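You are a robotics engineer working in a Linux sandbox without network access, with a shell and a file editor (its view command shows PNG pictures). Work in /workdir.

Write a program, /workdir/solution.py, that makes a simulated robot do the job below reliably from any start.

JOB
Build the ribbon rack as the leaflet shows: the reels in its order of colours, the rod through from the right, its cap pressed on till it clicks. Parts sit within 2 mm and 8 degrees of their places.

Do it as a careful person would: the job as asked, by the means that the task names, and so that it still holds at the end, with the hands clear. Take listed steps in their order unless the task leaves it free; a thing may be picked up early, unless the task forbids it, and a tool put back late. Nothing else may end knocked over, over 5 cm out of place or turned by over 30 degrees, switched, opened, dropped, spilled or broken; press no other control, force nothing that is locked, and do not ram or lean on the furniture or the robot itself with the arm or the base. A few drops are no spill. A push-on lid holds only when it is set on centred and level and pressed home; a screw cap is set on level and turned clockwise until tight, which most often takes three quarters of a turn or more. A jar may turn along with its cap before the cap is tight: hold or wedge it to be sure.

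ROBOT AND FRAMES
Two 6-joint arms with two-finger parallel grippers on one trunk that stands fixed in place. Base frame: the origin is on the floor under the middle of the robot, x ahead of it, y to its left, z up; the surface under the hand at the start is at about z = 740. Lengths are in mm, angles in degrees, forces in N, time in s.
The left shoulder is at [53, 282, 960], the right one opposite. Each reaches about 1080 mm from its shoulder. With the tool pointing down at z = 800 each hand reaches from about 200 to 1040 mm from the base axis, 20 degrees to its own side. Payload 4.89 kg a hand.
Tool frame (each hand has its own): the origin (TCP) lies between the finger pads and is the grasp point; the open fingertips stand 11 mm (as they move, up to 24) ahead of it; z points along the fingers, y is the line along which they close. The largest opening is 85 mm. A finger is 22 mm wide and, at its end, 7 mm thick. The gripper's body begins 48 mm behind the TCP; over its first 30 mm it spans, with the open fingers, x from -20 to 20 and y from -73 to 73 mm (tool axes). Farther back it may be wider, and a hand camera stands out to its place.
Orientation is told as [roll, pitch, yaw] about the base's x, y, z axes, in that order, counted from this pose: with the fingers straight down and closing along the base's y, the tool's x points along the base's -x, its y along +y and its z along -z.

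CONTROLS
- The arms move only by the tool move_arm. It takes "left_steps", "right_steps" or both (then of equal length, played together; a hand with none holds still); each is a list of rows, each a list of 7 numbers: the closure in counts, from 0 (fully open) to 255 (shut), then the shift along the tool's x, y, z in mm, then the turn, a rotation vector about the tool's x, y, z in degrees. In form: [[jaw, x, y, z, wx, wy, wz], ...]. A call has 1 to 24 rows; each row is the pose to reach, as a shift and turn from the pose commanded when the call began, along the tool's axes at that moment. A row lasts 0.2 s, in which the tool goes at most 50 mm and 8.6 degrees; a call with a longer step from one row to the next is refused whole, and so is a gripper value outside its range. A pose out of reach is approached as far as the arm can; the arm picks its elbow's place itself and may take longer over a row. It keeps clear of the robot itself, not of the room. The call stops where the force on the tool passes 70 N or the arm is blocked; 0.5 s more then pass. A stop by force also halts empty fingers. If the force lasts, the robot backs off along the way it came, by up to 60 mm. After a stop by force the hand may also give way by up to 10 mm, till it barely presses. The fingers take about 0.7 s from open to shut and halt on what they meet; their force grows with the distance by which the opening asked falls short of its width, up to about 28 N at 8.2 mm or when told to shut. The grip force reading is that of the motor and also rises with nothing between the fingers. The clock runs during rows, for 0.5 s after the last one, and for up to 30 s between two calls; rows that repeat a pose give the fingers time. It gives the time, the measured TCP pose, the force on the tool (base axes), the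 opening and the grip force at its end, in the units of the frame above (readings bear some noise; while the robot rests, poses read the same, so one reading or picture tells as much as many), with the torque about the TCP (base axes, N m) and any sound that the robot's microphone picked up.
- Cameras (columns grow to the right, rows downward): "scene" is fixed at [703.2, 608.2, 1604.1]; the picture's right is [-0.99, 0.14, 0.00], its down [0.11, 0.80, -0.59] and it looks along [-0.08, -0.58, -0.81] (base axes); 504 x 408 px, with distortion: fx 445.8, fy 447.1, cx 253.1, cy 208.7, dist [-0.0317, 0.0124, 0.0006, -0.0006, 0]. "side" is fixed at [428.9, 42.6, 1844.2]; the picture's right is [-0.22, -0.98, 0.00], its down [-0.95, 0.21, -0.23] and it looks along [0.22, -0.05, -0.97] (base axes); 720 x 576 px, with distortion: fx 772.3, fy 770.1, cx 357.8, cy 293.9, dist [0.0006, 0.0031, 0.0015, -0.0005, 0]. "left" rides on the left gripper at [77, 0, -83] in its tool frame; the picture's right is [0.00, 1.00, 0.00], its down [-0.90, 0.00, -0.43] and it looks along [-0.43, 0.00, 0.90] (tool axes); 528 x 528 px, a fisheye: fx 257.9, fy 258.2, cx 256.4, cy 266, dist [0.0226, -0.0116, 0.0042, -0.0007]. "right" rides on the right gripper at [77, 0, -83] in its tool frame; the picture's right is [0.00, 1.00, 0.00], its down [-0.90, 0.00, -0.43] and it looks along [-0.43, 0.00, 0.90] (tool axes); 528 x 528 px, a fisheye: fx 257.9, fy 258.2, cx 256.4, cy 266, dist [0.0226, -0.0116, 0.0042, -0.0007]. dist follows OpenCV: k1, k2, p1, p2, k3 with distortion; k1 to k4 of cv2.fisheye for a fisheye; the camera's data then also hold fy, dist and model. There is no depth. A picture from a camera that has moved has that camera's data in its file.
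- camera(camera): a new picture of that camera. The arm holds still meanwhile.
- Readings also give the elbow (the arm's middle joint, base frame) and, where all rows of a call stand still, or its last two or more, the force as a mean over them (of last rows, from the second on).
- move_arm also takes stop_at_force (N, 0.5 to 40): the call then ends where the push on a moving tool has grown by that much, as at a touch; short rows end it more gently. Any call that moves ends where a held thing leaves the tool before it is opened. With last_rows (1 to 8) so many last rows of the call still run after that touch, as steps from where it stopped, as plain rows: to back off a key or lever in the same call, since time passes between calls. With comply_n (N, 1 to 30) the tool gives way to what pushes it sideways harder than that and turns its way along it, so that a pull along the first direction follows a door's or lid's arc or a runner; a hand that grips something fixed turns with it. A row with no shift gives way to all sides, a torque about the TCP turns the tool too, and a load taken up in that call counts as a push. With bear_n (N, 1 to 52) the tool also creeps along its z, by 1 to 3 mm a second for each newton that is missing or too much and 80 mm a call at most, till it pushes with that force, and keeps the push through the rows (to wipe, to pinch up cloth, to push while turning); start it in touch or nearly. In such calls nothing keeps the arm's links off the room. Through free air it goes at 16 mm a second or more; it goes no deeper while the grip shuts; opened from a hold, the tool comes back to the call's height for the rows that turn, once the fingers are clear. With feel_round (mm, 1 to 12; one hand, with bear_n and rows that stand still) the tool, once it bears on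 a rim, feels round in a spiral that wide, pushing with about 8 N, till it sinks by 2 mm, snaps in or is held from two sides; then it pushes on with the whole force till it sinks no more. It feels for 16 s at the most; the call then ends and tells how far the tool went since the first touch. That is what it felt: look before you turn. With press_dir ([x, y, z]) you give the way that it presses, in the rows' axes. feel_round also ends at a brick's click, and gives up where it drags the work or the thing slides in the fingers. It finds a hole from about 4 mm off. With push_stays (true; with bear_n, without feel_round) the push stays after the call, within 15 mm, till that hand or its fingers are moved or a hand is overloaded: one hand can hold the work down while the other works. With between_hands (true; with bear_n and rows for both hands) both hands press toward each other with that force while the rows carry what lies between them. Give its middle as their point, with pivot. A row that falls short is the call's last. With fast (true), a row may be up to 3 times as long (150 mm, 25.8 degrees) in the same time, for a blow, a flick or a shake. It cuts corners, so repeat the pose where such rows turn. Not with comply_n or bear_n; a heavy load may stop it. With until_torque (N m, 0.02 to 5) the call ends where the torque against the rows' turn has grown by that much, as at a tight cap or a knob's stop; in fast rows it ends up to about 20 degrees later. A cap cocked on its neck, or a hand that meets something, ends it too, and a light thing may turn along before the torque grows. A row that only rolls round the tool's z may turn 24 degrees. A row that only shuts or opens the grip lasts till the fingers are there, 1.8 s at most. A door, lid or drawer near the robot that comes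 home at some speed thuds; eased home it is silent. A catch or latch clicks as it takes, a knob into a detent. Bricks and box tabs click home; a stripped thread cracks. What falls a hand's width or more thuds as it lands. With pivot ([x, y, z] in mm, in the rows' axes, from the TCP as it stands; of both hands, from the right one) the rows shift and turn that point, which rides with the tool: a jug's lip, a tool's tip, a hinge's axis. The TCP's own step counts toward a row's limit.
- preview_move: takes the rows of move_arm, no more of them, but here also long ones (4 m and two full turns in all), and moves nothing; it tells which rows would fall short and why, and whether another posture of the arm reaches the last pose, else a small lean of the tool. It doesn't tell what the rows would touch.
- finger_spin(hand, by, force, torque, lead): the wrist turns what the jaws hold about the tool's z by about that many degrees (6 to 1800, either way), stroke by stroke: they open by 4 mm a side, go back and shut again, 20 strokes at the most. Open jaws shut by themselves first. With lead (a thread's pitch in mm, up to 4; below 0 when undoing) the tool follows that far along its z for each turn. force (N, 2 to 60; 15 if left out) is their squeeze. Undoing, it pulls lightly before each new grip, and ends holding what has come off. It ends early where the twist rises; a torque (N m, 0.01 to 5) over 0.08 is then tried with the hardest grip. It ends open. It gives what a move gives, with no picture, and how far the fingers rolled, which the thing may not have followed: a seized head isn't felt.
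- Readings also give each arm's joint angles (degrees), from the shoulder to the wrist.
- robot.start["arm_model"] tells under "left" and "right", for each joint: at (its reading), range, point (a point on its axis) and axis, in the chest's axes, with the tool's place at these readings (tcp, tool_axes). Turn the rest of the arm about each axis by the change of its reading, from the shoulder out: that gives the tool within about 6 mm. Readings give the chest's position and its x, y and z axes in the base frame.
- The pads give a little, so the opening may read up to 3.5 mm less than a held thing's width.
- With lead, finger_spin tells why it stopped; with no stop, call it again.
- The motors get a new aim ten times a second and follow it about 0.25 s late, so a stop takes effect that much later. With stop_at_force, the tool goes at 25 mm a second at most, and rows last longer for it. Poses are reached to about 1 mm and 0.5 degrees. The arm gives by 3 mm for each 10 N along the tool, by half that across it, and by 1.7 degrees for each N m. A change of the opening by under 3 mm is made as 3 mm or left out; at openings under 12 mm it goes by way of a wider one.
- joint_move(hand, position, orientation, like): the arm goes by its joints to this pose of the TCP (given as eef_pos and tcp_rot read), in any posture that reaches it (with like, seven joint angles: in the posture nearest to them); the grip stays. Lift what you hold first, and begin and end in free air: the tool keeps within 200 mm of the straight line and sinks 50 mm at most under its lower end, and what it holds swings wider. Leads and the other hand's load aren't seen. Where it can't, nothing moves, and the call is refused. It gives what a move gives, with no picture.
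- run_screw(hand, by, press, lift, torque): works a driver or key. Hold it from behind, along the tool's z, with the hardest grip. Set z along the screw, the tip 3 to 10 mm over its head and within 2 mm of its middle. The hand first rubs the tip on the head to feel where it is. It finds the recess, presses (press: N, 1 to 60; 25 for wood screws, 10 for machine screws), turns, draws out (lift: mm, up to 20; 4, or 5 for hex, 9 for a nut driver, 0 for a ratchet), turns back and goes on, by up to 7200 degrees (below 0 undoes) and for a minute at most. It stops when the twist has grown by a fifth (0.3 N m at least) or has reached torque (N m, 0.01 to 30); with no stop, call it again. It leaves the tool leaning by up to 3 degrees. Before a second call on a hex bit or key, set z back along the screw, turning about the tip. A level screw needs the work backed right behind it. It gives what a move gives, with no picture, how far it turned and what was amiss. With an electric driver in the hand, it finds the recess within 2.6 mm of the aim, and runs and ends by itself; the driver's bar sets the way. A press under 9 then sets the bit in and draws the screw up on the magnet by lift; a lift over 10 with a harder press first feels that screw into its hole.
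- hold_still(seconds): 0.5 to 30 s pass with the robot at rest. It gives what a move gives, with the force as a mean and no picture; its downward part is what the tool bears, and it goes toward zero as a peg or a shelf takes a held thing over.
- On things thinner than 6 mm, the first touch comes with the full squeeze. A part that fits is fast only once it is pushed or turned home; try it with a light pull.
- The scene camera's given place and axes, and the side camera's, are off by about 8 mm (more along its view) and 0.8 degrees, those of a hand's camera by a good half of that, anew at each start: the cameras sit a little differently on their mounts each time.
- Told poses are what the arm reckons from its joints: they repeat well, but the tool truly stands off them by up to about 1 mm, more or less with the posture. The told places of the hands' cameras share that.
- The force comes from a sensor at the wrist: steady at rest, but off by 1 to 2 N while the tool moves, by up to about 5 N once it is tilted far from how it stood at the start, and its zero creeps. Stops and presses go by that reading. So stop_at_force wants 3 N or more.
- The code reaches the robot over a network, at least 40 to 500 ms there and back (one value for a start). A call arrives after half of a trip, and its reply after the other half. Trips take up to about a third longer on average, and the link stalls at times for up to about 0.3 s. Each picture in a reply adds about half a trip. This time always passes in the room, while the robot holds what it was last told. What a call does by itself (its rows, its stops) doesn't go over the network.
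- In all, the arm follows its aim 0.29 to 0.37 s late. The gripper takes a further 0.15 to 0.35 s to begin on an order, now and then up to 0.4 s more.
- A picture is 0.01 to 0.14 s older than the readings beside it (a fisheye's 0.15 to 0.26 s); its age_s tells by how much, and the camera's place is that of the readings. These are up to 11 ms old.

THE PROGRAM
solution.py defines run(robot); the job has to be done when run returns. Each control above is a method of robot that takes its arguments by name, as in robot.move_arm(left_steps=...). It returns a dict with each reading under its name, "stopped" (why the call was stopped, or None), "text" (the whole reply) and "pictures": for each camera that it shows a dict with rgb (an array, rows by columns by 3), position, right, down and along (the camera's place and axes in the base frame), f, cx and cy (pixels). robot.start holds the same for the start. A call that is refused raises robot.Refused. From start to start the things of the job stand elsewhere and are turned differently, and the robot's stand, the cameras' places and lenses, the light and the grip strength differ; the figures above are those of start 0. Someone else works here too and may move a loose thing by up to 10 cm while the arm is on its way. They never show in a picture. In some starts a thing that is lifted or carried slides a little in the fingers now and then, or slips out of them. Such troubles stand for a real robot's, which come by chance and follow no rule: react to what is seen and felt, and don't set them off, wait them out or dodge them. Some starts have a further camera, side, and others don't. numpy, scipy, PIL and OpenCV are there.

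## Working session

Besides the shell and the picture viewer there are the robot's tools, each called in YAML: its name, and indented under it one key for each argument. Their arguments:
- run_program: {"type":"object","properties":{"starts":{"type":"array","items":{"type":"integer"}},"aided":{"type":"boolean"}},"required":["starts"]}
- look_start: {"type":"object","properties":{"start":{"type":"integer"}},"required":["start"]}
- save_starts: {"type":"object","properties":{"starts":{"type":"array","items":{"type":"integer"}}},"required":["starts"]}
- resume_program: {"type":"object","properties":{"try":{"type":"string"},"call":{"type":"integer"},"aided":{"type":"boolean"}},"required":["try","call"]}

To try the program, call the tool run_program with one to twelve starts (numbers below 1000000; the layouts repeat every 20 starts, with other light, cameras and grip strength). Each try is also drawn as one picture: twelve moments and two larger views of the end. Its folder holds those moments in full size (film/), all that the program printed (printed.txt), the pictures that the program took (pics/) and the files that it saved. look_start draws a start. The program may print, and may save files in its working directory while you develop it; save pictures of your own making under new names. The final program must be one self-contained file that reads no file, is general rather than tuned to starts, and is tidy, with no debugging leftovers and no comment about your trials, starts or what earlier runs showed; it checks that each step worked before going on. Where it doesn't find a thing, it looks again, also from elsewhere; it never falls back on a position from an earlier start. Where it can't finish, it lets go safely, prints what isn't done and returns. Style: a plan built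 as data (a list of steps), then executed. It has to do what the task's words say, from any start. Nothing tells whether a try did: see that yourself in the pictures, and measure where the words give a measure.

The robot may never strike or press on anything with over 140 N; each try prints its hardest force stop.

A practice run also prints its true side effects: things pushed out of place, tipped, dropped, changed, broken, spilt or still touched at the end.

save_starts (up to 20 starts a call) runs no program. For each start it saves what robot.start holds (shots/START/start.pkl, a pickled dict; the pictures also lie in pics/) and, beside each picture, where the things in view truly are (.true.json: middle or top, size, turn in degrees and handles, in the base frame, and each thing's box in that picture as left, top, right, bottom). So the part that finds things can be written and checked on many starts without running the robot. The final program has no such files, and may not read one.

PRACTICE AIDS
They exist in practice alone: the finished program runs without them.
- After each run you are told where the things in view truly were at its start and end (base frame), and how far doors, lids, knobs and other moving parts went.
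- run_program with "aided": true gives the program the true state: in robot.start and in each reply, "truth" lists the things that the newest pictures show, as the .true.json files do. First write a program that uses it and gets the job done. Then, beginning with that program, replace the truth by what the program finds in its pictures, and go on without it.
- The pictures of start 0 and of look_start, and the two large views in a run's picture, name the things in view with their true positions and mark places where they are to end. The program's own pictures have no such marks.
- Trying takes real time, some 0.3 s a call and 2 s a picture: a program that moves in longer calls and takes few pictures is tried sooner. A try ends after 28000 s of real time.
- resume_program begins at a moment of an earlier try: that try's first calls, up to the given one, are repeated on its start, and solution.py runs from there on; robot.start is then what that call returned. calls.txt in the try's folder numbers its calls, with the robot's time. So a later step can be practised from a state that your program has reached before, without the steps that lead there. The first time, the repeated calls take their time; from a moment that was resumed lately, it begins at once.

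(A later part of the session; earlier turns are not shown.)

```bash
cd /workdir && cat src/40_arm.py src/50_bench.py src/60_grips.py
```

```text
# --------------------------------------------------------------------------
# Arms
# --------------------------------------------------------------------------
DOWN = np.diag([-1.0, 1.0, -1.0])
MIRROR = np.diag([1.0, -1.0, 1.0, 1.0])
FOOT = np.array([60.0, -420.0, 960.0])          # of the right arm; the left one is its mirror image
UPPER_ARM, FOREARM, WRIST_SIDE, WRIST_LINK, HAND_LENGTH = 425.0, 392.0, 134.0, 100.0, 242.0
LINK_RADIUS = 62.0
BOWL = np.array([-Z] + [(*(r * p), -np.sqrt(1 - r * r)) for r in (0.6, 0.95) for p in arc(1, step=45)])
SHUT = 255


class Link:
    """The robot's controls and its newest readings."""

    def __init__(self, robot):
        self.robot, self.readings = robot, dict(robot.start)

    def call(self, control, **arguments):
        reply = getattr(self.robot, control)(**arguments)
        self.readings.update(reply)
        return reply


@dataclass
class Posture:
    roll: float                     # the last joint's angle
    strain: float                   # grows toward the limits of reach; 1 at the limit
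    joints: np.ndarray              # points along the forearm and the wrist


def wrist_axes(at, z):
    """For the right arm: the wrist's middle, the arm's sideways axis and the wrist link's direction."""
    wrist = at - HAND_LENGTH * z
    x, y, _ = wrist - FOOT
    swing = np.arctan2(y, x) - np.arcsin(min(1.0, WRIST_SIDE / np.hypot(x, y)))
    side = np.array([-np.sin(swing), np.cos(swing), 0])
    return wrist, side, unit(np.cross(z, side))


def spaced(start, goals, mm):
    """The way through some poses in steps that suit a row."""
    path = []
    for goal in goals:
        distance, angle = gap(start, goal)
        count = int(max(distance / mm, angle / 6.8, 0.001) + 0.9999)
        path += [between(start, goal, (i + 1) / count) for i in range(count)]
        start = goal
    return path


class Hand:
    def __init__(self, link, side):
        self.link, self.side = link, side
        self.mount, self.offset = pose(), np.zeros(3)
        self.jaw = 0
        self.load = None            # the thing in the fingers
        self.held = None            # its pose in the tool's frame
        self.backing = False        # it stands behind the rod's knob

    def reading(self, name):
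        return self.link.readings[f"{self.side}_{name}"]

    @property
    def tool(self):
        axes = Rotation.from_euler("xyz", self.reading("tcp_rot"), degrees=True).as_matrix() @ DOWN
        return pose(self.reading("eef_pos") + self.offset, axes)

    @property
    def width(self):
        return self.reading("width")

    @property
    def busy(self):
        return self.backing or self.load is not None

    @property
    def shape(self):
        return gripper_shape(round(85 * (1 - self.jaw / SHUT) if self.load is None else self.width))

    def sided(self, tool):
        """Turns a pose of the right hand into this hand's, and back."""
        return MIRROR @ tool @ MIRROR if self.side == "left" else tool

    def posture(self, tool):
        tool = self.sided(tool)
        x, z = tool[:3, 0], tool[:3, 2]
        wrist, side, link = wrist_axes(tool[:3, 3], z)
        end = wrist - WRIST_LINK * link - WRIST_SIDE * side
        span = min(norm(end - FOOT), UPPER_ARM + FOREARM)
        along = (UPPER_ARM ** 2 - FOREARM ** 2 + span ** 2) / (2 * span)
        toward = unit(end - FOOT)
        elbow = FOOT + along * toward + np.sqrt(max(UPPER_ARM ** 2 - along ** 2, 0)) * np.cross(toward, side)
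        roll = np.degrees(np.arctan2(np.cross(x, link) @ z, -link @ x))
        strain = max(abs(roll) / 168, (norm(end - FOOT) - 400) / 400, 250 / span, abs(z @ side) / 0.96,
                     260 / norm((wrist - FOOT)[:2]))
        joints = np.array([wrist + 50 * z, wrist, wrist - WRIST_LINK * link, end, (2 * end + elbow) / 3])
        return Posture(roll, strain, joints * self.sided(pose((1, 1, 1)))[:3, 3])

    def sweep(self, start, goal):
        """Poses on the straight way between two, turning as the wrist can."""
        first, last = self.posture(start).roll, self.posture(goal).roll
        start, goal = self.sided(start), self.sided(goal)
        distance, angle = gap(start, goal)
        path = []
        for share in np.linspace(0, 1, int(max(distance / 14, abs(last - first) / 2.1, angle / 2.1)) + 2):
            at, z = (start[:3, k] + share * (goal[:3, k] - start[:3, k]) for k in (3, 2))
            z = unit(z)
            x = rotation(z * (first + share * (last - first))) @ -wrist_axes(at, z)[2]
            path.append(self.sided(pose(at, np.array([x, np.cross(z, x), z]).T)))

    def rows(self, path):
        """As many of the path's first poses as one call takes."""
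        back = inverse(self.tool)
        steps = itertools.takewhile(lambda step: gap(step, pose())[1] < 120, (back @ p for p in path[:24]))
        return [[self.jaw, *map(float, step[:3, 3]), *map(float, rotation_vector(step))] for step in steps]

    def move(self, *goals, mm=45, guard=None):
        """Goes straight through some poses. Tells whether a touch or a jam ended that early."""
        path = [*goals, goals[-1], goals[-1]]
        options = {"stop_at_force": guard} if guard else {}
        for _ in range(20):
            path = spaced(self.tool, path, mm)
            rows = self.rows(path)
            stopped = self.link.call("move_arm", **{f"{self.side}_steps": rows}, **options)["stopped"]
            if self.load:
                self.load.pose = self.tool @ self.held
            self.check_load()
            path = path[len(rows):]
            if stopped or len(path) < 2:
                return bool(stopped)
        return True

    def check_load(self):
        thing = self.load
        if thing and self.width < thing.kind.width - 4.5:
            self.load = thing.leeway = None
            raise Setback(f"the {thing.name} has left the {self.side} hand")

    def set_jaw(self, opening):
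        self.jaw = int(np.clip(SHUT * (1 - opening / 85), 0, SHUT))

    def fingers(self, opening):
        self.set_jaw(opening)
        self.link.call("move_arm", **{f"{self.side}_steps": [[self.jaw, 0, 0, 0, 0, 0, 0]] * 2})

    def look(self):
        view = View(self, self.link.call("camera", camera=self.side)["pictures"][self.side])
        self.check_load()
        return view


# --------------------------------------------------------------------------
# The bench: what stands where, and how the hands get about and look at it
# --------------------------------------------------------------------------
PARKED = pose((420, -520, 1020), DOWN)
HEADROOM = 12.0
SURE, LIKELY = 1.15, 0.9            # merits of a fit


class Bench:
    def __init__(self, robot):
        link = Link(robot)
        self.left, self.right = self.hands = Hand(link, "left"), Hand(link, "right")
        things = [Thing("leaflet", ROOM), Thing("base", BASE, "wood"), Thing("holder", HOLDER),
                  Thing("stand", STAND), Thing("rod", ROD, "dark"), Thing("cap", CAP, "dark"),
                  Thing("ruler", RULER, "brass")]
        things += [Thing(f"{side} cheek", CHEEK, "dark") for side in ("left", "right")]
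        things += [Thing(f"divider {n}", DIVIDER, "pale") for n in range(1, 7)]
        things += [Thing(f"{colour} reel", REEL, colour) for colour in RIBBONS]
        self.things = {thing.name: thing for thing in things}
        self.base, self.room = self.things["base"], self.things["leaflet"]
        self.table = None           # x and y ranges of the table top

    def known(self, *without):
        return [t for t in self.things.values() if t.leeway is not None and t not in without]

    def other(self, hand):
        return self.right if hand is self.left else self.left

    def note(self, thing, at, leeway=RESTING):
        """Records where a thing is; what sits in the base goes with the base."""
        thing.pose, thing.leeway = at, leeway
        for part in self.things.values():
            if part.seat is not None:
                part.pose = self.base.pose @ part.seat

    # ---- room to move ----

    def skyline(self, *without):
        """How high things stand on the table map, each made wider by the headroom."""
        heights = np.zeros(TableMap.SIZE, np.float32)
        hulls = [place(t.pose, hull) for t in self.known(*without) for hull in t.shape.hulls]
        for hull in sorted(hulls, key=lambda h: h[:, 2].max()):
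            if hull[:, 2].max() < TABLE + 300:
                outline = cv2.convexHull(TableMap.cells(hull).astype(np.int32))
                cv2.fillConvexPoly(heights, outline, float(hull[:, 2].max() - TABLE))
        return TableMap.widened(heights, HEADROOM)

    def arm_room(self, hand, tool, skyline):
        """Clearance of the arm behind a tool pose; below 0 where it does not reach."""
        posture = hand.posture(tool)
        if posture.strain > 1:
            return -1.0
        under = posture.joints[:, None] + LINK_RADIUS * BOWL
        over = under[..., 2] - TABLE - sample(skyline, TableMap.cells(under), cv2.INTER_NEAREST)
        beside = ROOM.shape.distance(place(inverse(self.room.pose), posture.joints)) - LINK_RADIUS
        return min(over.min(), beside.min()) - 8

    def clearance(self, shape, poses, *without):
        """Least distance of a shape at some poses from the known things, up to 12 mm."""
        return min(clearance(shape, poses, t.shape, t.pose) - 8 * (t is self.room) for t in self.known(*without))

    def travel(self, hand, goal):
        """Goes to a pose, as high over the table as the things on the way demand."""
        if not self.other(hand).busy:
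            self.park(self.other(hand))
        self.cross(hand, goal)

    def park(self, hand):
        if gap(hand.tool, hand.sided(PARKED))[0] > 20:
            self.cross(hand, hand.sided(PARKED))

    def cross(self, hand, goal):
        skyline = self.skyline(hand.load)
        points = hand.shape.points[::2]
        if hand.load:
            points = np.vstack([points, place(hand.held, hand.load.shape.points)])
        for _ in range(3):
            path = hand.sweep(hand.tool, goal)
            needs = []
            for tool in path:
                arm = hand.posture(tool).joints[:, None] + LINK_RADIUS * BOWL
                body = np.vstack([place(tool, points), arm.reshape(-1, 3)])
                ground = TABLE + sample(skyline, TableMap.cells(body), cv2.INTER_NEAREST)
                needs.append(max(0, (ground + HEADROOM - body[:, 2]).max()))
            needs = maximum_filter1d(needs, 7)
            lifts = np.minimum(np.maximum.accumulate(needs), np.maximum.accumulate(needs[::-1])[::-1])
            way = [shifted(tool, lift * Z) for tool, lift in zip(path, lifts)]
            hand.move(*way[:-1:3], way[-1], goal, mm=45)
            distance, angle = gap(hand.tool, goal)
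            if distance < 3 and angle < 1.5:
                return
        raise Setback(f"the {hand.side} hand did not get where it was sent")

    # ---- looking ----

    def viewpoint(self, hand, target, distance, yaw, slant):
        """The free pose nearest to one whose camera looks at a point along yaw, slanted from straight down."""
        skyline, options = self.skyline(), []
        for turned, leaned, farther in itertools.product(range(-180, 180, 15), (0, 12, -12, 25, 40), (0, 50)):
            tool = turn(Z, yaw + turned) @ turn(Y, 25 - slant - leaned) @ pose(axes=DOWN)
            tool = shifted(tool, target - place(tool @ CAMERA, (0, -0.1 * distance, distance + farther)))
            options.append((abs(turned) + 2 * abs(leaned) + farther, tool))
        shape = gripper_shape(85)
        for _, tool in sorted(options, key=lambda option: option[0]):
            points = place(tool, shape.points)
            over = points[:, 2] - TABLE - sample(skyline, TableMap.cells(points), cv2.INTER_NEAREST)
            if (over.min() > 15 and self.arm_room(hand, tool, skyline) > 10
                    and clearance(shape, [tool], ROOM.shape, self.room.pose, 30) >= 30):
                return tool
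        raise Setback(f"the {hand.side} hand finds no place to look from")

    def look_at(self, hand, target, distance, yaw, slant):
        hand.set_jaw(85)
        self.travel(hand, self.viewpoint(hand, np.asarray(target, float), distance, yaw, slant))
        return hand.look()

    def overview(self, height=975):
        """Pictures of the whole table."""
        views = []
        for hand, ys in ((self.right, (-180, -460)), (self.left, (100, 380))):
            hand.set_jaw(85)
            for x, y in ((500, ys[0]), (760, ys[0]), (760, ys[1]), (500, ys[1])):
                tool = pose((x, y, height), DOWN)
                if self.room.leeway is None:
                    hand.move(tool)
                else:
                    self.travel(hand, tool)
                views.append(hand.look())
            hand.move(hand.sided(PARKED))
        return views

    def sight(self, thing, views, mm=4, degrees=3):
        """Updates a thing's pose from some views; it counts as lost if they do not show it."""
        guess = Search(thing, views, self.known(thing)).near(thing.pose, mm, degrees, thing.leeway)
        if guess.merit < LIKELY:
            thing.leeway = thing.seat = None
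            raise Setback(f"the {thing.name} is not where it was")
        self.note(thing, guess.pose, thing.leeway)

    def measure_held(self, hand, views):
        thing = hand.load
        guess = Search(thing, views, self.known(thing)).near(thing.pose, 4, 6, PINCHED, hand.tool[:3, :3])
        if guess.merit < LIKELY:
            raise Setback(f"the {thing.name} does not show in the fingers")
        thing.pose, hand.held = guess.pose, inverse(hand.tool) @ guess.pose

    def measure(self, hand, views):
        """Finds the held part and the base in the same pictures."""
        self.measure_held(hand, views)
        self.sight(self.base, views, 2, 1)

    def search(self, thing, views, rests, around=None):
        """Fits of a thing at the likeliest spots, the best first."""
        area = TableMap.area(*self.table)
        if around is not None:
            area &= TableMap.area(*np.repeat(around[:2], 2) + (-150, 150, -150, 150))
        search = Search(thing, views, self.known(thing))
        spots = search.spots(area, 16 if thing.paint is None else 5 if rests else 3)
        guesses = [search.at(spot, rests) for spot in spots + ([] if around is None else [around[:2]])]
        for guess in guesses:
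            guess.merit -= self.doubt(thing, guess, search)
        return sorted(guesses, key=lambda guess: -guess.merit)

    def doubt(self, thing, guess, search):
        """What speaks against a fit: a wrong hue, or a place that the table or another thing takes up."""
        sunk = TABLE - place(guess.pose, thing.shape.corners)[:, 2].min()
        overlap = -self.clearance(thing.shape, [guess.pose], thing, self.room) if self.known(thing, self.room) else 0
        hue = search.hue_error(guess.pose, thing.paint) if thing.paint in RIBBONS else 0
        return max(0, sunk - 2) / 4 + max(0, overlap - 3) / 4 + max(0, hue - 16) / 15

    def find(self, thing):
        """Looks for a lost thing: where it was last seen, then from elsewhere, then all over the table."""
        views, around = [], None if thing.pose is None else thing.middle
        for look in range(3 if around is None else 0, 4):
            if look < 3:
                hand = self.left if around[1] > 0 else self.right
                yaw = (0, 90, -90)[look] * (-1 if hand is self.left else 1)
                views.append(self.look_at(hand, (*around[:2], TABLE + 20), 240, yaw, 15 if look else 5))
            else:
                views, around = views + self.overview(950), None
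            for rests in (thing.kind.rests, None) if look else (thing.kind.rests,):
                for guess in self.search(thing, views, rests, around)[:1]:
                    if guess.merit > (SURE + 0.3 if look == 0 else SURE):
                        return self.note(thing, guess.pose, guess.leeway)
        raise Setback(f"the {thing.name} is nowhere to be seen")


# --------------------------------------------------------------------------
# Choosing a grip that suits both where a part lies and where it is to go
# --------------------------------------------------------------------------
STEEPEST = 66.0                     # greatest tilt of the tool
LOOK_FROM = 50.0                    # height over a grip from which the part is looked at


@dataclass
class Grip:
    hand: Hand
    tool: np.ndarray                # the tool's pose in the part's frame
    start: np.ndarray               # the part's pose now, rolled to suit if it is round
    goal: np.ndarray                # the part's pose where it is to go
    short: float                    # how far short of the goal the fingers have to let go
    cost: float


def tilt(tools):
    return np.degrees(np.arccos(np.clip(-tools[..., 2, 2], -1, 1)))


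def open_for(kind):
    return min(85, int(kind.width) + 18)


def let_go(kind):
    return int(kind.width) + 6


def holds_of(kind):
    """Tool poses in the part's frame, and how far down its list of holds each one is."""
    tools, ranks = [], []
    middle = AXIS_Y if kind is BASE else 0
    for (rank, (x, z, bite)), angle, flip in itertools.product(enumerate(kind.holds), np.arange(0, 360, 3.75), (0, 180)):
        tools.append(pose((x, middle, z)) @ turn(Y, angle) @ turn(Z, flip) @ pose((0, 0, bite - fingertip(kind.width))))
        ranks.append(rank)
    return np.array(tools), np.array(ranks)


def pad_contact(kind, tool):
    """Length of the patch over which the pads bear on the part."""
    x0, x1, z0, z1 = kind.face
    x, z = np.meshgrid(np.arange(x0, x1 + 0.1, 0.5), np.arange(z0, z1 + 0.1, 0.5))
    local = place(inverse(tool), np.c_[x.ravel(), 0 * x.ravel(), z.ravel()])
    tip = fingertip(kind.width)
    under = local[(np.abs(local[:, 0]) < 10.5) & (local[:, 2] < tip - 0.5) & (local[:, 2] > tip - 36)]
    return norm(np.ptp(under, axis=0)) if len(under) else 0.0


def tightness(room, least):
    return np.inf if room < least else 0.04 * max(0, 7 - room) ** 2


def choose_grip(bench, thing, goals, way, hands=None):
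    """The cheapest grip that brings a thing to one of some poses from the given direction, or None."""
    kind, skyline = thing.kind, bench.skyline(thing)
    holds, ranks = holds_of(kind)
    starts = np.array([thing.pose @ turn(X, roll) for roll in range(0, 360 if kind.round else 1, 15)])
    goals = np.array(goals)
    picking, placing = (tilt(poses[:, None] @ holds) for poses in (starts, goals))
    costs = ((picking[:, None] / 30) ** 2 + (placing[None] / 30) ** 2 + 0.4 * ranks
             + np.where((picking[:, None] > STEEPEST) | (placing[None] > STEEPEST), np.inf, 0))
    shut = gripper_shape(int(kind.width))

    @functools.lru_cache(maxsize=None)
    def raised(s, h):
        """The hold, lifted clear of the table."""
        tool = starts[s] @ holds[h]
        lift = max(0, TABLE + 1.2 - place(tool, shut.corners)[:, 2].min())
        if kind.round and picking[s, h] > 45 and abs(thing.pose[2, 0]) > 0.9:
            lift = max(lift, 0.2 * np.ptp(kind.face[:2]))
        return tuple(np.round(starts[s][2, :3] * lift, 1))

    @functools.lru_cache(maxsize=None)
    def contact_cost(h, lift):
        hold = shifted(holds[h], lift)
        length = pad_contact(kind, hold)
        fouled = min(clearance(gripper_shape(o), [hold], kind.shape, pose()) for o in (let_go(kind), open_for(kind)))
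        return np.inf if length < 5 or fouled < 0.8 else (8 / length) ** 2

    @functools.lru_cache(maxsize=None)
    def pick_cost(s, h):
        tool = starts[s] @ shifted(holds[h], raised(s, h))
        if any(gap(tool, old)[0] < 6 and gap(tool, old)[1] < 12 for old in thing.spurned):
            return np.inf
        column = [shifted(tool, up * Z) for up in (0, 12, 28, LOOK_FROM)]
        return tightness(bench.clearance(gripper_shape(open_for(kind)), column, thing), 1.0)

    @functools.lru_cache(maxsize=None)
    def place_cost(g, h, lift):
        tool = goals[g] @ shifted(holds[h], lift)
        for short in np.linspace(0, kind.short, 12 if kind.short > 2 else 1):
            at = shifted(tool, short * unit(way))
            floor = place(at, shut.corners)[:, 2].min() - TABLE
            room = bench.clearance(gripper_shape(let_go(kind)), [at], thing)
            if floor > 0.5 and room > (1.5 if kind.short < 20 else 5):
                rest = [shifted(tool, share * way) for share in (0.3, 0.6, 1) if share * norm(way) > short]
                cost = tightness(min(room, bench.clearance(shut, rest, thing)), 0.8)
                return cost + 1.5 * short / kind.short, short
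        return np.inf, 0

    @functools.lru_cache(maxsize=None)
    def arm_cost(hand, at_goal, index, h, lift):
        tool = (goals if at_goal else starts)[index] @ shifted(holds[h], lift)
        ends = tool, shifted(tool, way if at_goal else LOOK_FROM * Z)
        if min(bench.arm_room(hand, end, skyline) for end in ends) < 0:
            return np.inf
        return max(hand.posture(end).strain for end in ends) ** 6 + max(0, hand.sided(tool)[1, 3]) / 200

    best = Grip(None, None, None, None, 0, 40.0)
    for s, g, h in zip(*np.unravel_index(np.argsort(costs, axis=None), costs.shape)):
        if costs[s, g, h] >= best.cost:
            break
        lift = raised(s, h)
        for hand in hands or bench.hands:
            cost = costs[s, g, h] + contact_cost(h, lift)
            for extra in (lambda: arm_cost(hand, True, g, h, lift), lambda: place_cost(g, h, lift)[0],
                          lambda: arm_cost(hand, False, s, h, lift), lambda: pick_cost(s, h)):
                cost += extra() if cost < best.cost else 0
            if cost < best.cost:
                hold = shifted(holds[h], lift)
                cost += abs(hand.posture(starts[s] @ hold).roll - hand.posture(goals[g] @ hold).roll) / 300
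            if cost < best.cost:
                best = Grip(hand, hold, starts[s], goals[g], place_cost(g, h, lift)[1], cost)
    return best if best.hand else None
```

```bash
cd /workdir && cat src/70_handling.py src/80_steps.py src/90_plan.py; cat t_grip.py t_plan.py off.py; cat o1 o2
```

```text
# --------------------------------------------------------------------------
# Taking parts up, setting them down and letting them into their seats
# --------------------------------------------------------------------------
GUARD = 6.0                         # N at which a careful move stops
NUDGES = [(0, 0), (0, 0), (0.6, 0), (-0.6, 0), (0, 0.6), (0, -0.6)]


def close_by(A, B, mm, degrees):
    distance, angle = gap(A, B)
    return distance < mm and angle < degrees


def off_the_table(tool, kind):
    lowest = place(tool, gripper_shape(int(kind.width)).corners)[:, 2].min()
    return shifted(tool, max(0, TABLE + 1.2 - lowest) * Z)


def take(bench, thing, goals, way, hands=None):
    """Picks a thing up with a grip that suits one of the goals. Gives the grip, or None if there is none."""
    kind = thing.kind
    for _ in range(4):
        grip = choose_grip(bench, thing, goals, way, hands)
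        if grip is None:
            return None
        hand, thing.pose = grip.hand, grip.start
        hand.set_jaw(open_for(kind))
        thing.spurned.append(grip.start @ grip.tool)
        bench.travel(hand, shifted(grip.start @ grip.tool, LOOK_FROM * Z))
        thing.spurned.pop()
        bench.sight(thing, [hand.look()])
        if not close_by(thing.pose, grip.start, 4, 5):
            continue
        tool = off_the_table(thing.pose @ grip.tool, kind)
        touched = hand.move(shifted(tool, 0.8 * LOOK_FROM * Z), tool, mm=5, guard=GUARD)
        bench.sight(thing, [hand.look()])
        tool = off_the_table(thing.pose @ grip.tool, kind)
        if not close_by(hand.tool, tool, 1.5, 3) and close_by(hand.tool, tool, 5, 6):
            touched = hand.move(tool, mm=2.5, guard=GUARD)
        if close_by(hand.tool, tool, 2.5, 4):
            hand.fingers(0)
            if -4 < hand.width - kind.width < 2.5:
                hand.load, hand.held = thing, inverse(hand.tool) @ thing.pose
                hand.held[1, 3] = inverse(grip.tool)[1, 3]
                thing.seat, thing.spurned = None, []
                return grip
            hand.fingers(open_for(kind))
            touched = True
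        if touched:
            thing.spurned.append(tool)
        hand.move(shifted(hand.tool, LOOK_FROM * Z))
    raise Setback(f"the {thing.name} could not be gripped")


def release(bench, hand, leeway):
    """Lets go, lifts the hand clear and looks where the part has stayed."""
    thing, hand.load = hand.load, None
    thing.leeway = leeway
    hand.fingers(let_go(thing.kind))
    hand.move(shifted(hand.tool, 12 * Z), shifted(hand.tool, 60 * Z), mm=20)
    return hand.look()


def free_spots(bench, thing, wish, margin=45):
    """Places within both hands' reach with room for a thing and a hand round it, the nearest first."""
    free = np.uint8((bench.skyline(thing) == 0) & TableMap.area(*bench.table))
    room = cv2.distanceTransform(free, cv2.DIST_L2, 5) * TableMap.CELL
    spots = np.array(list(itertools.product(range(420, 760, 20), range(-260, 261, 20))), float)
    lack = np.maximum(0, thing.shape.radius + margin - sample(room, TableMap.cells(spots)))
    return spots[np.argsort(norm(spots - wish[:2], axis=1) + 12 * lack)]


def resting_poses(kind, spot, rests):
    yaws = range(0, 360, 30) if kind.shape.radius < 60 else (90, -90)
    return [on_table(*spot, yaw) @ shifted(rest, -place(rest, kind.shape.middle) * (1, 1, 0))
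            for rest in rests for yaw in yaws]


def set_down(bench, hand, goal):
    """Puts what the hand holds on the table."""
    thing = hand.load
    bench.travel(hand, shifted(goal @ inverse(hand.held), 18 * Z))
    if thing is not bench.base:
        bench.measure_held(hand, [hand.look()])
    tool = off_the_table(goal @ inverse(hand.held), thing.kind)
    hand.move(shifted(tool, 8 * Z), tool, mm=3, guard=GUARD)
    thing.pose = goal
    bench.sight(thing, [release(bench, hand, RESTING)])


def table_rests(kind):
    return kind.rests[1:] if kind is ROD else kind.rests


def put_away(bench, hand):
    """Puts what the hand holds on a free place, in a way that its grip allows."""
    thing, skyline = hand.load, bench.skyline(hand.load)
    for spot in free_spots(bench, thing, thing.middle)[:40:4]:
        goals = resting_poses(thing.kind, spot, table_rests(thing.kind))
        if thing.kind.round:
            goals = [goal @ turn(X, roll) for goal in goals for roll in range(0, 360, 30)]
        for goal in sorted(goals, key=lambda goal: gap(goal, thing.pose)[1] + 3 * tilt(goal @ inverse(hand.held))):
            tool = goal @ inverse(hand.held)
            if (tilt(tool) < STEEPEST and off_the_table(tool, thing.kind)[2, 3] - tool[2, 3] < 12
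                    and bench.arm_room(hand, tool, skyline) > 0 and bench.clearance(hand.shape, [tool], thing) > 5):
                return set_down(bench, hand, goal)
    raise Setback(f"there is no place to put the {thing.name} down")


def move_aside(bench, thing):
    """Lays a thing where it is easier to get at."""
    for spot in free_spots(bench, thing, np.array([540, 40]))[:12:4]:
        grip = take(bench, thing, resting_poses(thing.kind, spot, table_rests(thing.kind)), 18 * Z)
        if grip:
            return set_down(bench, grip.hand, grip.goal)
    thing.leeway, thing.spurned = None, []
    raise Setback(f"no hand can get at the {thing.name}")


def seat_error(bench, thing, seat):
    """Shift along the rack's axes, and angle, by which a thing is off its seat."""
    now, kind = inverse(bench.base.pose) @ thing.pose, thing.kind
    ways = [now, now @ HALF_TURN] if kind.reversible else [now]
    angle = min(gap(rolled_like(way, seat) if kind.round else way, seat)[1] for way in ways)
    return place(now, kind.shape.middle) - place(seat, kind.shape.middle), angle


def sits(bench, thing, seat, play=(0, 0, 0)):
    shift, angle = seat_error(bench, thing, seat)
    return norm(np.maximum(np.abs(shift) - play, 0)) < 2.0 and angle < 7


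def fetch(bench, thing, seat, hands=None):
    """Takes a thing so that it can go to its seat; the grip's goal is given in the rack's frame."""
    kind = thing.kind
    for _ in range(3):
        rack = bench.base.pose
        goals = [rack @ seat @ turn(X, lean) @ way for lean in kind.leans
                 for way in ([pose(), HALF_TURN] if kind.reversible else [pose()])]
        grip = take(bench, thing, goals, rack[:3, :3] @ kind.approach, hands)
        if grip:
            grip.goal = inverse(rack) @ grip.goal
            return grip
        move_aside(bench, thing)
    raise Setback(f"no grip brings the {thing.name} to its seat")


def tool_at(bench, grip, shift):
    """The tool's pose with the held part shifted off its seat along the rack's axes."""
    return bench.base.pose @ shifted(grip.goal, shift) @ inverse(grip.hand.held)


def line_up(bench, grip, shift, pictures=None):
    """Measures part and base and corrects the hand, till the part stands at a shift from its seat."""
    for _ in range(4):
        bench.measure(grip.hand, pictures() if pictures else [grip.hand.look()])
        tool = tool_at(bench, grip, shift)
        settled = close_by(grip.hand.tool, tool, 2, 1.2)
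        if close_by(grip.hand.tool, tool, 12, 15):
            grip.hand.move(tool, mm=20)
        else:
            bench.travel(grip.hand, tool)
        if settled:
            return
    raise Setback(f"the {grip.hand.load.name} does not keep still in the fingers")


def let_in(bench, grip):
    """Lowers the held part into its seat; after a touch on the way it lifts and lines up anew."""
    hand, thing = grip.hand, grip.hand.load
    above = np.array(thing.kind.approach, float)
    bench.travel(hand, tool_at(bench, grip, above))
    for nudge in NUDGES:
        line_up(bench, grip, above + (*nudge, 0))
        depths = np.r_[above[2]:14:-5, 14:grip.short:-2.5, grip.short]
        hand.move(*(tool_at(bench, grip, (*nudge, depth)) for depth in depths[1:]), mm=5.1, guard=GUARD)
        bench.measure(hand, [hand.look()])
        shift, angle = seat_error(bench, thing, grip.goal)
        if norm(shift[:2]) < 2 and shift[2] < thing.kind.short + 0.8 and angle < 6:
            return
        hand.move(shifted(hand.tool, (above[2] - shift[2]) * Z), mm=15)
    raise Setback(f"the {thing.name} does not go into its seat")


# --------------------------------------------------------------------------
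# The steps. Each one checks its own result and raises Setback if it is wrong.
# --------------------------------------------------------------------------
def spot(bench, thing, views):
    """Finds a thing that lies in its usual way."""
    guesses = bench.search(thing, views, thing.kind.rests[:1])
    if guesses and guesses[0].merit > SURE:
        bench.note(thing, guesses[0].pose)
    else:
        bench.find(thing)


def survey(bench):
    """Finds the table and the kit, and calibrates the hands' cameras on the base."""
    things = bench.things
    for thing in things.values():
        thing.pose, thing.leeway = thing.pose if thing is bench.room else None, None
    views = bench.overview()
    middle, foot = find_table(views)
    bench.table = middle[0] - 390, foot[0] + 170, middle[1] - 585, middle[1] + 585
    bench.note(bench.room, on_table(*foot, 0))
    spot(bench, bench.base, views)
    close = [bench.look_at(hand, bench.base.middle, 230, yaw if hand is bench.right else -yaw, slant)
             for hand in (bench.right, bench.left) for yaw, slant in ((-80, 25), (-35, 50), (0, 5), (45, 35), (90, 15))]
    bench.note(bench.base, calibrate(bench.hands, close, bench.base, [bench.room]))

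    full = Thing("holder", FULL_HOLDER, "wood")
    spot(bench, full, views)
    bench.note(things["holder"], full.pose)
    sort_plates(bench, [full.pose @ pose(slot) for slot in HOLDER_SLOTS], views)
    sort_reels(bench, views)
    spot(bench, things["ruler"], views)
    spot(bench, things["rod"], views)
    rod = things["rod"].pose
    bench.note(things["stand"], on_table(*place(rod, (-116, 0, 0))[:2], heading(rod)))
    spot(bench, things["cap"], views)


def sort_plates(bench, slots, views):
    """The two darkest plates in the holder are the cheeks."""
    search = Search(Thing("plate", DIVIDER), views, [])

    def lightness(slot):
        top = place(slot, np.c_[np.zeros(12), arc(14, (0, 48), step=30)])
        return np.median([sample(views[v].tones, views[v].project(top))[:, 2] for v in search.best_views(top[0], 3)])

    slots = sorted(slots, key=lightness)
    for kind, own in ((CHEEK, slots[:2]), (DIVIDER, slots[2:])):
        plates = [thing for thing in bench.things.values() if thing.kind is kind]
        for plate, slot in zip(plates, sorted(own, key=lambda slot: slot[1, 3])):
            bench.note(plate, slot, LOOSE)


def sort_reels(bench, views):
    """Finds the reels by their shape, then tells them apart by hue."""
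    any_reel, found = Thing("reel", REEL), []
    for guess in bench.search(any_reel, views, REEL.rests[:1]):
        if guess.merit > SURE and all(gap(guess.pose, other)[0] > 40 for other in found):
            found.append(guess.pose)
    search, colours = Search(any_reel, views, []), list(RIBBONS)
    errors = np.array([[search.hue_error(at, colour) for at in found] for colour in colours])
    for c, f in zip(*linear_sum_assignment(errors ** 2)):
        bench.note(bench.things[f"{colours[c]} reel"], found[f])
    for colour in colours:
        if bench.things[f"{colour} reel"].leeway is None:
            bench.find(bench.things[f"{colour} reel"])


def well_placed(at):
    return abs(wrap(heading(at) + 90)) < 20 and 500 < at[0, 3] < 790 and abs(at[1, 3]) < 160 and at[2, 2] > 0.999


def face_base(bench):
    """Stands the base with its pegs toward the robot, where both hands reach both of its ends."""
    base = bench.base
    if well_placed(base.pose):
        return
    skyline = bench.skyline(base)
    footprint = np.array(list(itertools.product(np.linspace(-1, 1, 27), np.linspace(-1, 1, 11), [0])))

    def crowding(at):
        return sum(weight * sample(skyline, TableMap.cells(place(at, footprint * (127 + margin, 53 + margin, 0)))).any()
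                   for margin, weight in ((0, 1e4), (15, 150), (35, 80)))

    places = [on_table(x, y, yaw) for x in range(520, 760, 15) for y in range(-135, 136, 15) for yaw in (-102, -90, -78)]
    goal = min(places, key=lambda at: crowding(at) + gap(at, on_table(640, 0, -90))[0] + 5 * abs(heading(at) + 90))
    grip = take(bench, base, [goal], 18 * Z)
    if grip is None:
        return move_aside(bench, base) or face_base(bench)
    set_down(bench, grip.hand, goal)
    if not well_placed(base.pose):
        raise Setback("the base does not face the robot")


def seat_part(bench, name, seat):
    """Sets a cheek, a divider, a reel or the ruler into the base."""
    thing = bench.things[name]
    if not sits(bench, thing, seat):
        grip = fetch(bench, thing, seat)
        let_in(bench, grip)
        thing.pose = shifted(thing.pose, -seat_error(bench, thing, seat)[0][2] * Z)
        view = release(bench, grip.hand, LOOSE)
        bench.sight(bench.base, [view], 2, 1)
        bench.sight(thing, [view], 2, 3)
    if not sits(bench, thing, seat):
        raise Setback(f"the {name} does not sit right")
    thing.seat = inverse(bench.base.pose) @ thing.pose


def pusher(bench, hand, x):
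    """The shut fingers, pointing down, with their side at x on the rod's axis and the camera outside."""
    outward = 1 if hand is bench.right else -1
    axes = np.diag([outward, -outward, -1.0])
    return bench.base.pose @ pose((x + 11 * outward, AXIS_Y, AXIS_Z + fingertip(0) - 12), axes)


def rack_x(bench, thing):
    return (inverse(bench.base.pose) @ thing.pose)[0, 3]


def watch_rod(bench, hand):
    """Pictures of the rod's way in, taken by the hand that does not hold it."""
    mouth = place(bench.base.pose, (CHEEK_FACE + 30, AXIS_Y, AXIS_Z))
    ahead = heading(bench.base.pose) + 90
    return [bench.look_at(bench.other(hand), mouth, 190, ahead + yaw, slant) for yaw, slant in ((-40, 20), (-15, 60))]


def feed_rod(bench, rod, seat):
    """Takes the rod and leads it through the holes as far as the fingers can go."""
    grip = fetch(bench, rod, seat, [bench.right])
    hand, outside = grip.hand, np.array(ROD.approach, float)
    bench.travel(hand, tool_at(bench, grip, outside))
    line_up(bench, grip, outside, lambda: watch_rod(bench, hand))
    for nudge in NUDGES * 2:
        for stage in (ROD_LENGTH - 25, 150, grip.short):
            if rack_x(bench, rod) - seat[0, 3] > stage + 2:
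                before = bench.base.pose
                stopped = hand.move(tool_at(bench, grip, (stage, *nudge)), mm=5, guard=4)
                bench.measure(hand, [bench.other(hand).look()])
                if stopped or not close_by(before, bench.base.pose, 2.5, 1):
                    break
        else:
            return release(bench, hand, LOOSE)
        hand.move(tool_at(bench, grip, (min(outside[0], rack_x(bench, rod) - seat[0, 3] + 8), 0, 0)), mm=5)
    raise Setback("the rod does not pass the holes")


def back_knob(bench, rod, gap_left):
    """Brings the right hand's shut fingers behind the knob and pushes till a gap is left to the cheek."""
    hand = bench.right
    hand.set_jaw(0)
    bench.travel(hand, pusher(bench, hand, rack_x(bench, rod) + KNOB_LENGTH + 12))
    view = hand.look()
    bench.sight(bench.base, [view], 2, 1)
    bench.sight(rod, [view], 3, 0.5)
    hand.move(pusher(bench, hand, CHEEK_FACE + KNOB_LENGTH + gap_left), mm=4, guard=GUARD)
    view = hand.look()
    rod.pose = shifted(rod.pose, bench.base.pose[:3, 0] * min(0, place(inverse(bench.base.pose), hand.tool[:3, 3])[0]
                                                              - 11 - KNOB_LENGTH - rack_x(bench, rod)))
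    bench.sight(bench.base, [view], 2, 1)
    bench.sight(rod, [view], 3, 0.5)


def thread_rod(bench, name, seat):
    rod = bench.things[name]
    if not sits(bench, rod, seat, (ROD.short + 10, 0, 0)):
        feed_rod(bench, rod, seat)
    back_knob(bench, rod, 0.3)
    if not sits(bench, rod, seat):
        raise Setback("the rod is not all the way in")
    rod.seat = inverse(bench.base.pose) @ rod.pose


def press_cap(bench, name, seat):
    cap, rod = bench.things[name], bench.things["rod"]
    grip = fetch(bench, cap, seat, [bench.left])
    hand, outside = grip.hand, np.array(CAP.approach, float)
    bench.travel(hand, tool_at(bench, grip, outside))
    back_knob(bench, rod, 0.3)
    bench.right.backing = True
    line_up(bench, grip, outside)
    hand.move(tool_at(bench, grip, (-grip.short, 0, 0)), mm=2.5, guard=12)
    bench.measure(hand, [hand.look()])
    bench.sight(cap, [release(bench, hand, LOOSE)])
    hand.set_jaw(0)
    bench.travel(hand, pusher(bench, hand, rack_x(bench, cap) - CAP_LENGTH - 8))
    squeeze(bench)


def squeeze(bench):
    """Both hands' shut fingers close in on cap and knob till the cap clicks."""
    axis = bench.base.pose[:3, 0]
    zero = [np.array(hand.reading("force")) for hand in bench.hands]
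    for _ in range(25):
        force = abs((bench.left.reading("force") - zero[0]) @ axis)
        steps = {"left_steps": [[SHUT, -1.5, 0, 0, 0, 0, 0]], "right_steps": [[SHUT, -1.0 * (force > 4), 0, 0, 0, 0, 0]]}
        reply = bench.left.link.call("move_arm", **steps)
        if "click" in reply["text"] or force > 50:
            break


# --------------------------------------------------------------------------
# The plan, in the leaflet's order
# --------------------------------------------------------------------------
PLAN = [
    ("find the kit", survey),
    ("stand the base", face_base),
    ("left cheek", seat_part, "left cheek", pose((-CHEEK_X, AXIS_Y, SLOT_FLOOR))),
    ("right cheek", seat_part, "right cheek", pose((CHEEK_X, AXIS_Y, SLOT_FLOOR))),
    *((f"divider {n}", seat_part, f"divider {n}", pose(((n - 3.5) * PITCH, AXIS_Y, SLOT_FLOOR))) for n in range(1, 7)),
    *((f"{colour} reel", seat_part, f"{colour} reel", pose(((n - 3) * PITCH, AXIS_Y, AXIS_Z)))
      for n, colour in enumerate(RIBBONS)),
    ("rod", thread_rod, "rod", pose((CHEEK_FACE, AXIS_Y, AXIS_Z - 0.4))),
    ("cap", press_cap, "cap", pose((-CHEEK_FACE - 0.5, AXIS_Y, AXIS_Z - 0.6))),
    ("ruler", seat_part, "ruler", pose((0, PEG_Y, BASE_TOP))),
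]
ATTEMPTS = 6


def recover(bench):
    """After a setback: lifts the hands, empties them and finds what is lost."""
    for hand in bench.hands:
        hand.backing = False
        hand.move(shifted(hand.tool, max(0, TABLE + 140 - hand.tool[2, 3]) * Z), mm=25)
    for thing in bench.things.values():
        if thing.leeway is None and bench.room.leeway is not None:
            bench.find(thing)
    for hand in bench.hands:
        if hand.load:
            put_away(bench, hand)


def carry_out(bench, title, action, *arguments):
    for attempt in range(ATTEMPTS):
        try:
            if attempt:
                recover(bench)
            action(bench, *arguments)
            return True
        except Setback as setback:
            print(f"{title}: {setback}")
    return False


def run(robot):
    bench = Bench(robot)
    for step in PLAN:
        if not carry_out(bench, *step):
            print("not done:", step[0])
            break
    for hand in bench.hands:
        hand.backing = False
        bench.park(hand)
from off import *
import prog
def world(n):
    r=R0(); r.start=pickle.load(open(f'shots/{n%20}/start.pkl','rb')); b=Bench(r)
    b.table,W=pickle.load(open(f'v/world{n}.pkl','rb'))
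    for k,(p,l) in W.items(): b.things[k].pose,b.things[k].leeway=p,l
    return b
def desc(g): return f"{g.hand.side[0]} c{g.cost:.1f} t{tilt(g.start@g.tool):.0f}/{tilt(g.goal@g.tool):.0f} s{g.short:.0f}"
if __name__=='__main__':
  for n in map(int,sys.argv[1:]):
    b=world(n); out=[f'{n}']; t0=time.time()
    last={}
    def take(bench,thing,goals,way,hands=None):
        t=time.time(); g=choose_grip(bench,thing,goals,way,hands); out.append(f"{thing.name[:3]}:{desc(g) if g else None}"+(f"({time.time()-t:.0f}s)" if time.time()-t>2 else '')); last['t']=thing; return g
    def set_down(bench,hand,goal): bench.note(last['t'],goal); out.append(f'-> {goal[:2,3].round()} {heading(goal):.0f}')
    prog.take=take; prog.set_down=set_down
    try:
        face_base(b)
        for st in PLAN[2:]:
            th=b.things[st[2]]; g=fetch(b,th,st[3],{'rod':[b.right],'cap':[b.left]}.get(th.name)); th.seat=st[3]; b.note(b.base,b.base.pose)
    except Setback as e: out.append(str(e))
    print(' | '.join(out),round(time.time()-t0),flush=True)
from off import *
import prog
def bench_for(n):
    V,H,T,known,area=calibrated(n); S=[v for v in V if v.tag=='survey']
    r=R0(); r.start=V[-1].shot; b=Bench(r)
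    b.overview=lambda *a: S
    C=iter([v for v in V if v.tag=='calib']+[None]*9)
    b.look_at=lambda *a: None
    c=pickle.load(open(f'/workdir/v/cal{n}.pkl','rb'))
    prog.calibrate=lambda *a: c['base']
    prog.survey(b)
    pickle.dump((b.table,{k:(t.pose,t.leeway) for k,t in b.things.items()}),open(f'v/world{n}.pkl','wb'))
    err=[norm(b.things[c+' reel'].pose[:3,3]-t['centre']) for c,t in zip(RIBBONS,T[9:])]
    for k,t in b.things.items():
        if t.kind in(CHEEK,DIVIDER): err.append(min(norm(t.pose[:2,3]-q['centre'][:2]) for q in T[1:9] if q['name'][-3:]==('eek' if t.kind is CHEEK else 'der')))
    return b,max(err)
for n in map(int,sys.argv[1:]):
    t=time.time(); b,e=bench_for(n); print(n,'err',round(e,1),'t',round(time.time()-t),'ruler',b.things['ruler'].pose[:2,3].round(),'rod',b.things['rod'].pose[:2,3].round(),'cap',b.things['cap'].pose[:2,3].round(),flush=True)
# offline helpers
from prog import *
import pickle,glob,time,sys
from mont import mont
np.set_printoptions(precision=2,suppress=True,linewidth=170)
class R0: pass
def load(f):
    shots=pickle.load(open(f,'rb')); r=R0(); r.start=shots[0]; L=Link(r)
    H={s:Hand(L,s) for s in('left','right')}; views=[]
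    for s in shots:
        L.readings=s; v=View(H[s['cam']],s['pic']); v.tag=s['tag']; v.shot=s; views.append(v)
    return views,H,shots[0].get('truth')
def start(n): return load(glob.glob(f'/workdir/runs/00[67]_start{n}/e.pkl')[0])
def draw(v,things,scale=2,crop=False,others=(),col=(0,255,0)):
    im=cv2.resize(v.rgb[:,:,::-1],None,fx=scale,fy=scale,interpolation=cv2.INTER_CUBIC); P=[]
    for i,(sh,T) in enumerate(things):
        idx=v.shown(sh,T,[t for j,t in enumerate(things) if j!=i]+list(others))
        for p in (v.project(place(T,sh.points[idx]))+.5)*scale-.5:
            cv2.circle(im,tuple(int(round(a*4)) for a in p),3,col,-1,cv2.LINE_AA,2); P.append(p)
    if crop and P:
        P=np.array(P); lo=np.maximum(P.min(0)-crop,0).astype(int); hi=(P.max(0)+crop).astype(int); im=im[lo[1]:hi[1],lo[0]:hi[0]]
    return im
def topview(views,h=0):
    return np.dstack([TableMap.of(views,[v.rgb[...,c].astype(np.float32) for v in views],h) for c in (2,1,0)]).astype(np.uint8)
def cell(p): return tuple(int(round(a)) for a in ((np.array(p[:2])-TableMap.ORIGIN)/TableMap.CELL)[::-1])
def calibrated(n):
    V,H,T=start(n); c=pickle.load(open(f'/workdir/v/cal{n}.pkl','rb'))
    for k,h in H.items(): h.mount,h.offset=c['cal'][k]
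    m,f=c['m'],c['f']
    known=[Thing('room',ROOM,pose=on_table(*f,0)),Thing('base',BASE,'wood',c['base'])]
    return V,H,T,known,TableMap.area(m[0]-390,f[0]+170,m[1]-585,m[1]+585)
40 | lef:l c1.2 t0/0 s0 | rig:l c2.4 t4/4 s0(2s) | div:l c1.5 t4/4 s0 | div:l c1.6 t4/4 s0 | div:l c1.6 t4/4 s0 | div:l c1.9 t4/4 s0(2s) | div:l c2.1 t4/4 s0(3s) | div:l c2.4 t4/4 s0(4s) | red:r c6.3 t49/41 s0 | ora:r c6.6 t49/41 s0 | yel:r c5.9 t49/41 s0 | gre:r c6.1 t45/45 s0 | blu:r c5.9 t45/45 s0 | pur:r c6.2 t49/41 s0 | pin:r c6.0 t45/45 s0 | rod:None(50s) | rod:None(25s) | rod:None(25s) | rod:None(24s) | no hand can get at the rod 149
43 | bas:r c1.2 t0/0 s0 | -> [565.  15.] -90 | lef:l c1.2 t0/0 s0 | rig:l c1.7 t0/0 s0 | div:l c1.5 t0/0 s0 | div:l c1.5 t4/4 s0 | div:l c1.5 t0/0 s0 | div:l c1.5 t0/0 s0 | div:l c1.7 t4/4 s0 | div:l c1.8 t4/4 s0(2s) | red:r c6.5 t49/41 s0 | ora:r c6.2 t49/41 s0 | yel:r c6.0 t49/41 s0 | gre:r c5.9 t45/45 s0 | blu:r c5.8 t45/45 s0 | pur:r c5.9 t49/41 s0 | pin:r c6.0 t49/41 s0 | rod:None(54s) | rod:None(25s) | rod:None(25s) | rod:None(26s) | no hand can get at the rod 148
49 | lef:l c1.5 t4/4 s0 | rig:l c3.9 t19/19 s0(3s) | div:l c1.8 t4/4 s0 | div:l c2.1 t4/4 s0(2s) | div:l c2.4 t7/8 s0(3s) | div:l c2.7 t7/8 s0(4s) | div:l c3.1 t7/8 s0(5s) | div:l c3.5 t11/11 s0(7s) | red:r c6.1 t49/41 s0 | ora:r c6.5 t49/41 s0 | yel:r c5.8 t49/41 s0 | gre:r c5.9 t45/45 s0 | blu:r c5.9 t45/45 s0 | pur:r c6.5 t49/41 s0 | pin:r c6.0 t45/45 s0 | rod:None(44s) | rod:None(23s) | rod:None(23s) | rod:None(22s) | no hand can get at the rod 146
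52 | bas:r c1.8 t0/0 s0 | -> [745.   0.] -102 | lef:l c1.3 t0/0 s0 | rig:l c2.3 t4/4 s0 | div:l c1.7 t4/4 s0 | div:l c1.8 t4/4 s0 | div:l c1.8 t4/4 s0 | div:l c1.8 t4/4 s0 | div:l c2.0 t4/4 s0(2s) | div:l c2.2 t4/4 s0(3s) | red:r c6.4 t49/41 s0 | ora:r c6.4 t49/41 s0 | yel:r c6.0 t49/41 s0 | gre:r c6.2 t45/45 s0 | blu:r c5.7 t45/45 s0 | pur:r c6.8 t52/38 s0 | pin:r c5.9 t45/45 s0 | rod:None(40s) | rod:None(22s) | rod:None(23s) | rod:None(23s) | no hand can get at the rod 130
```

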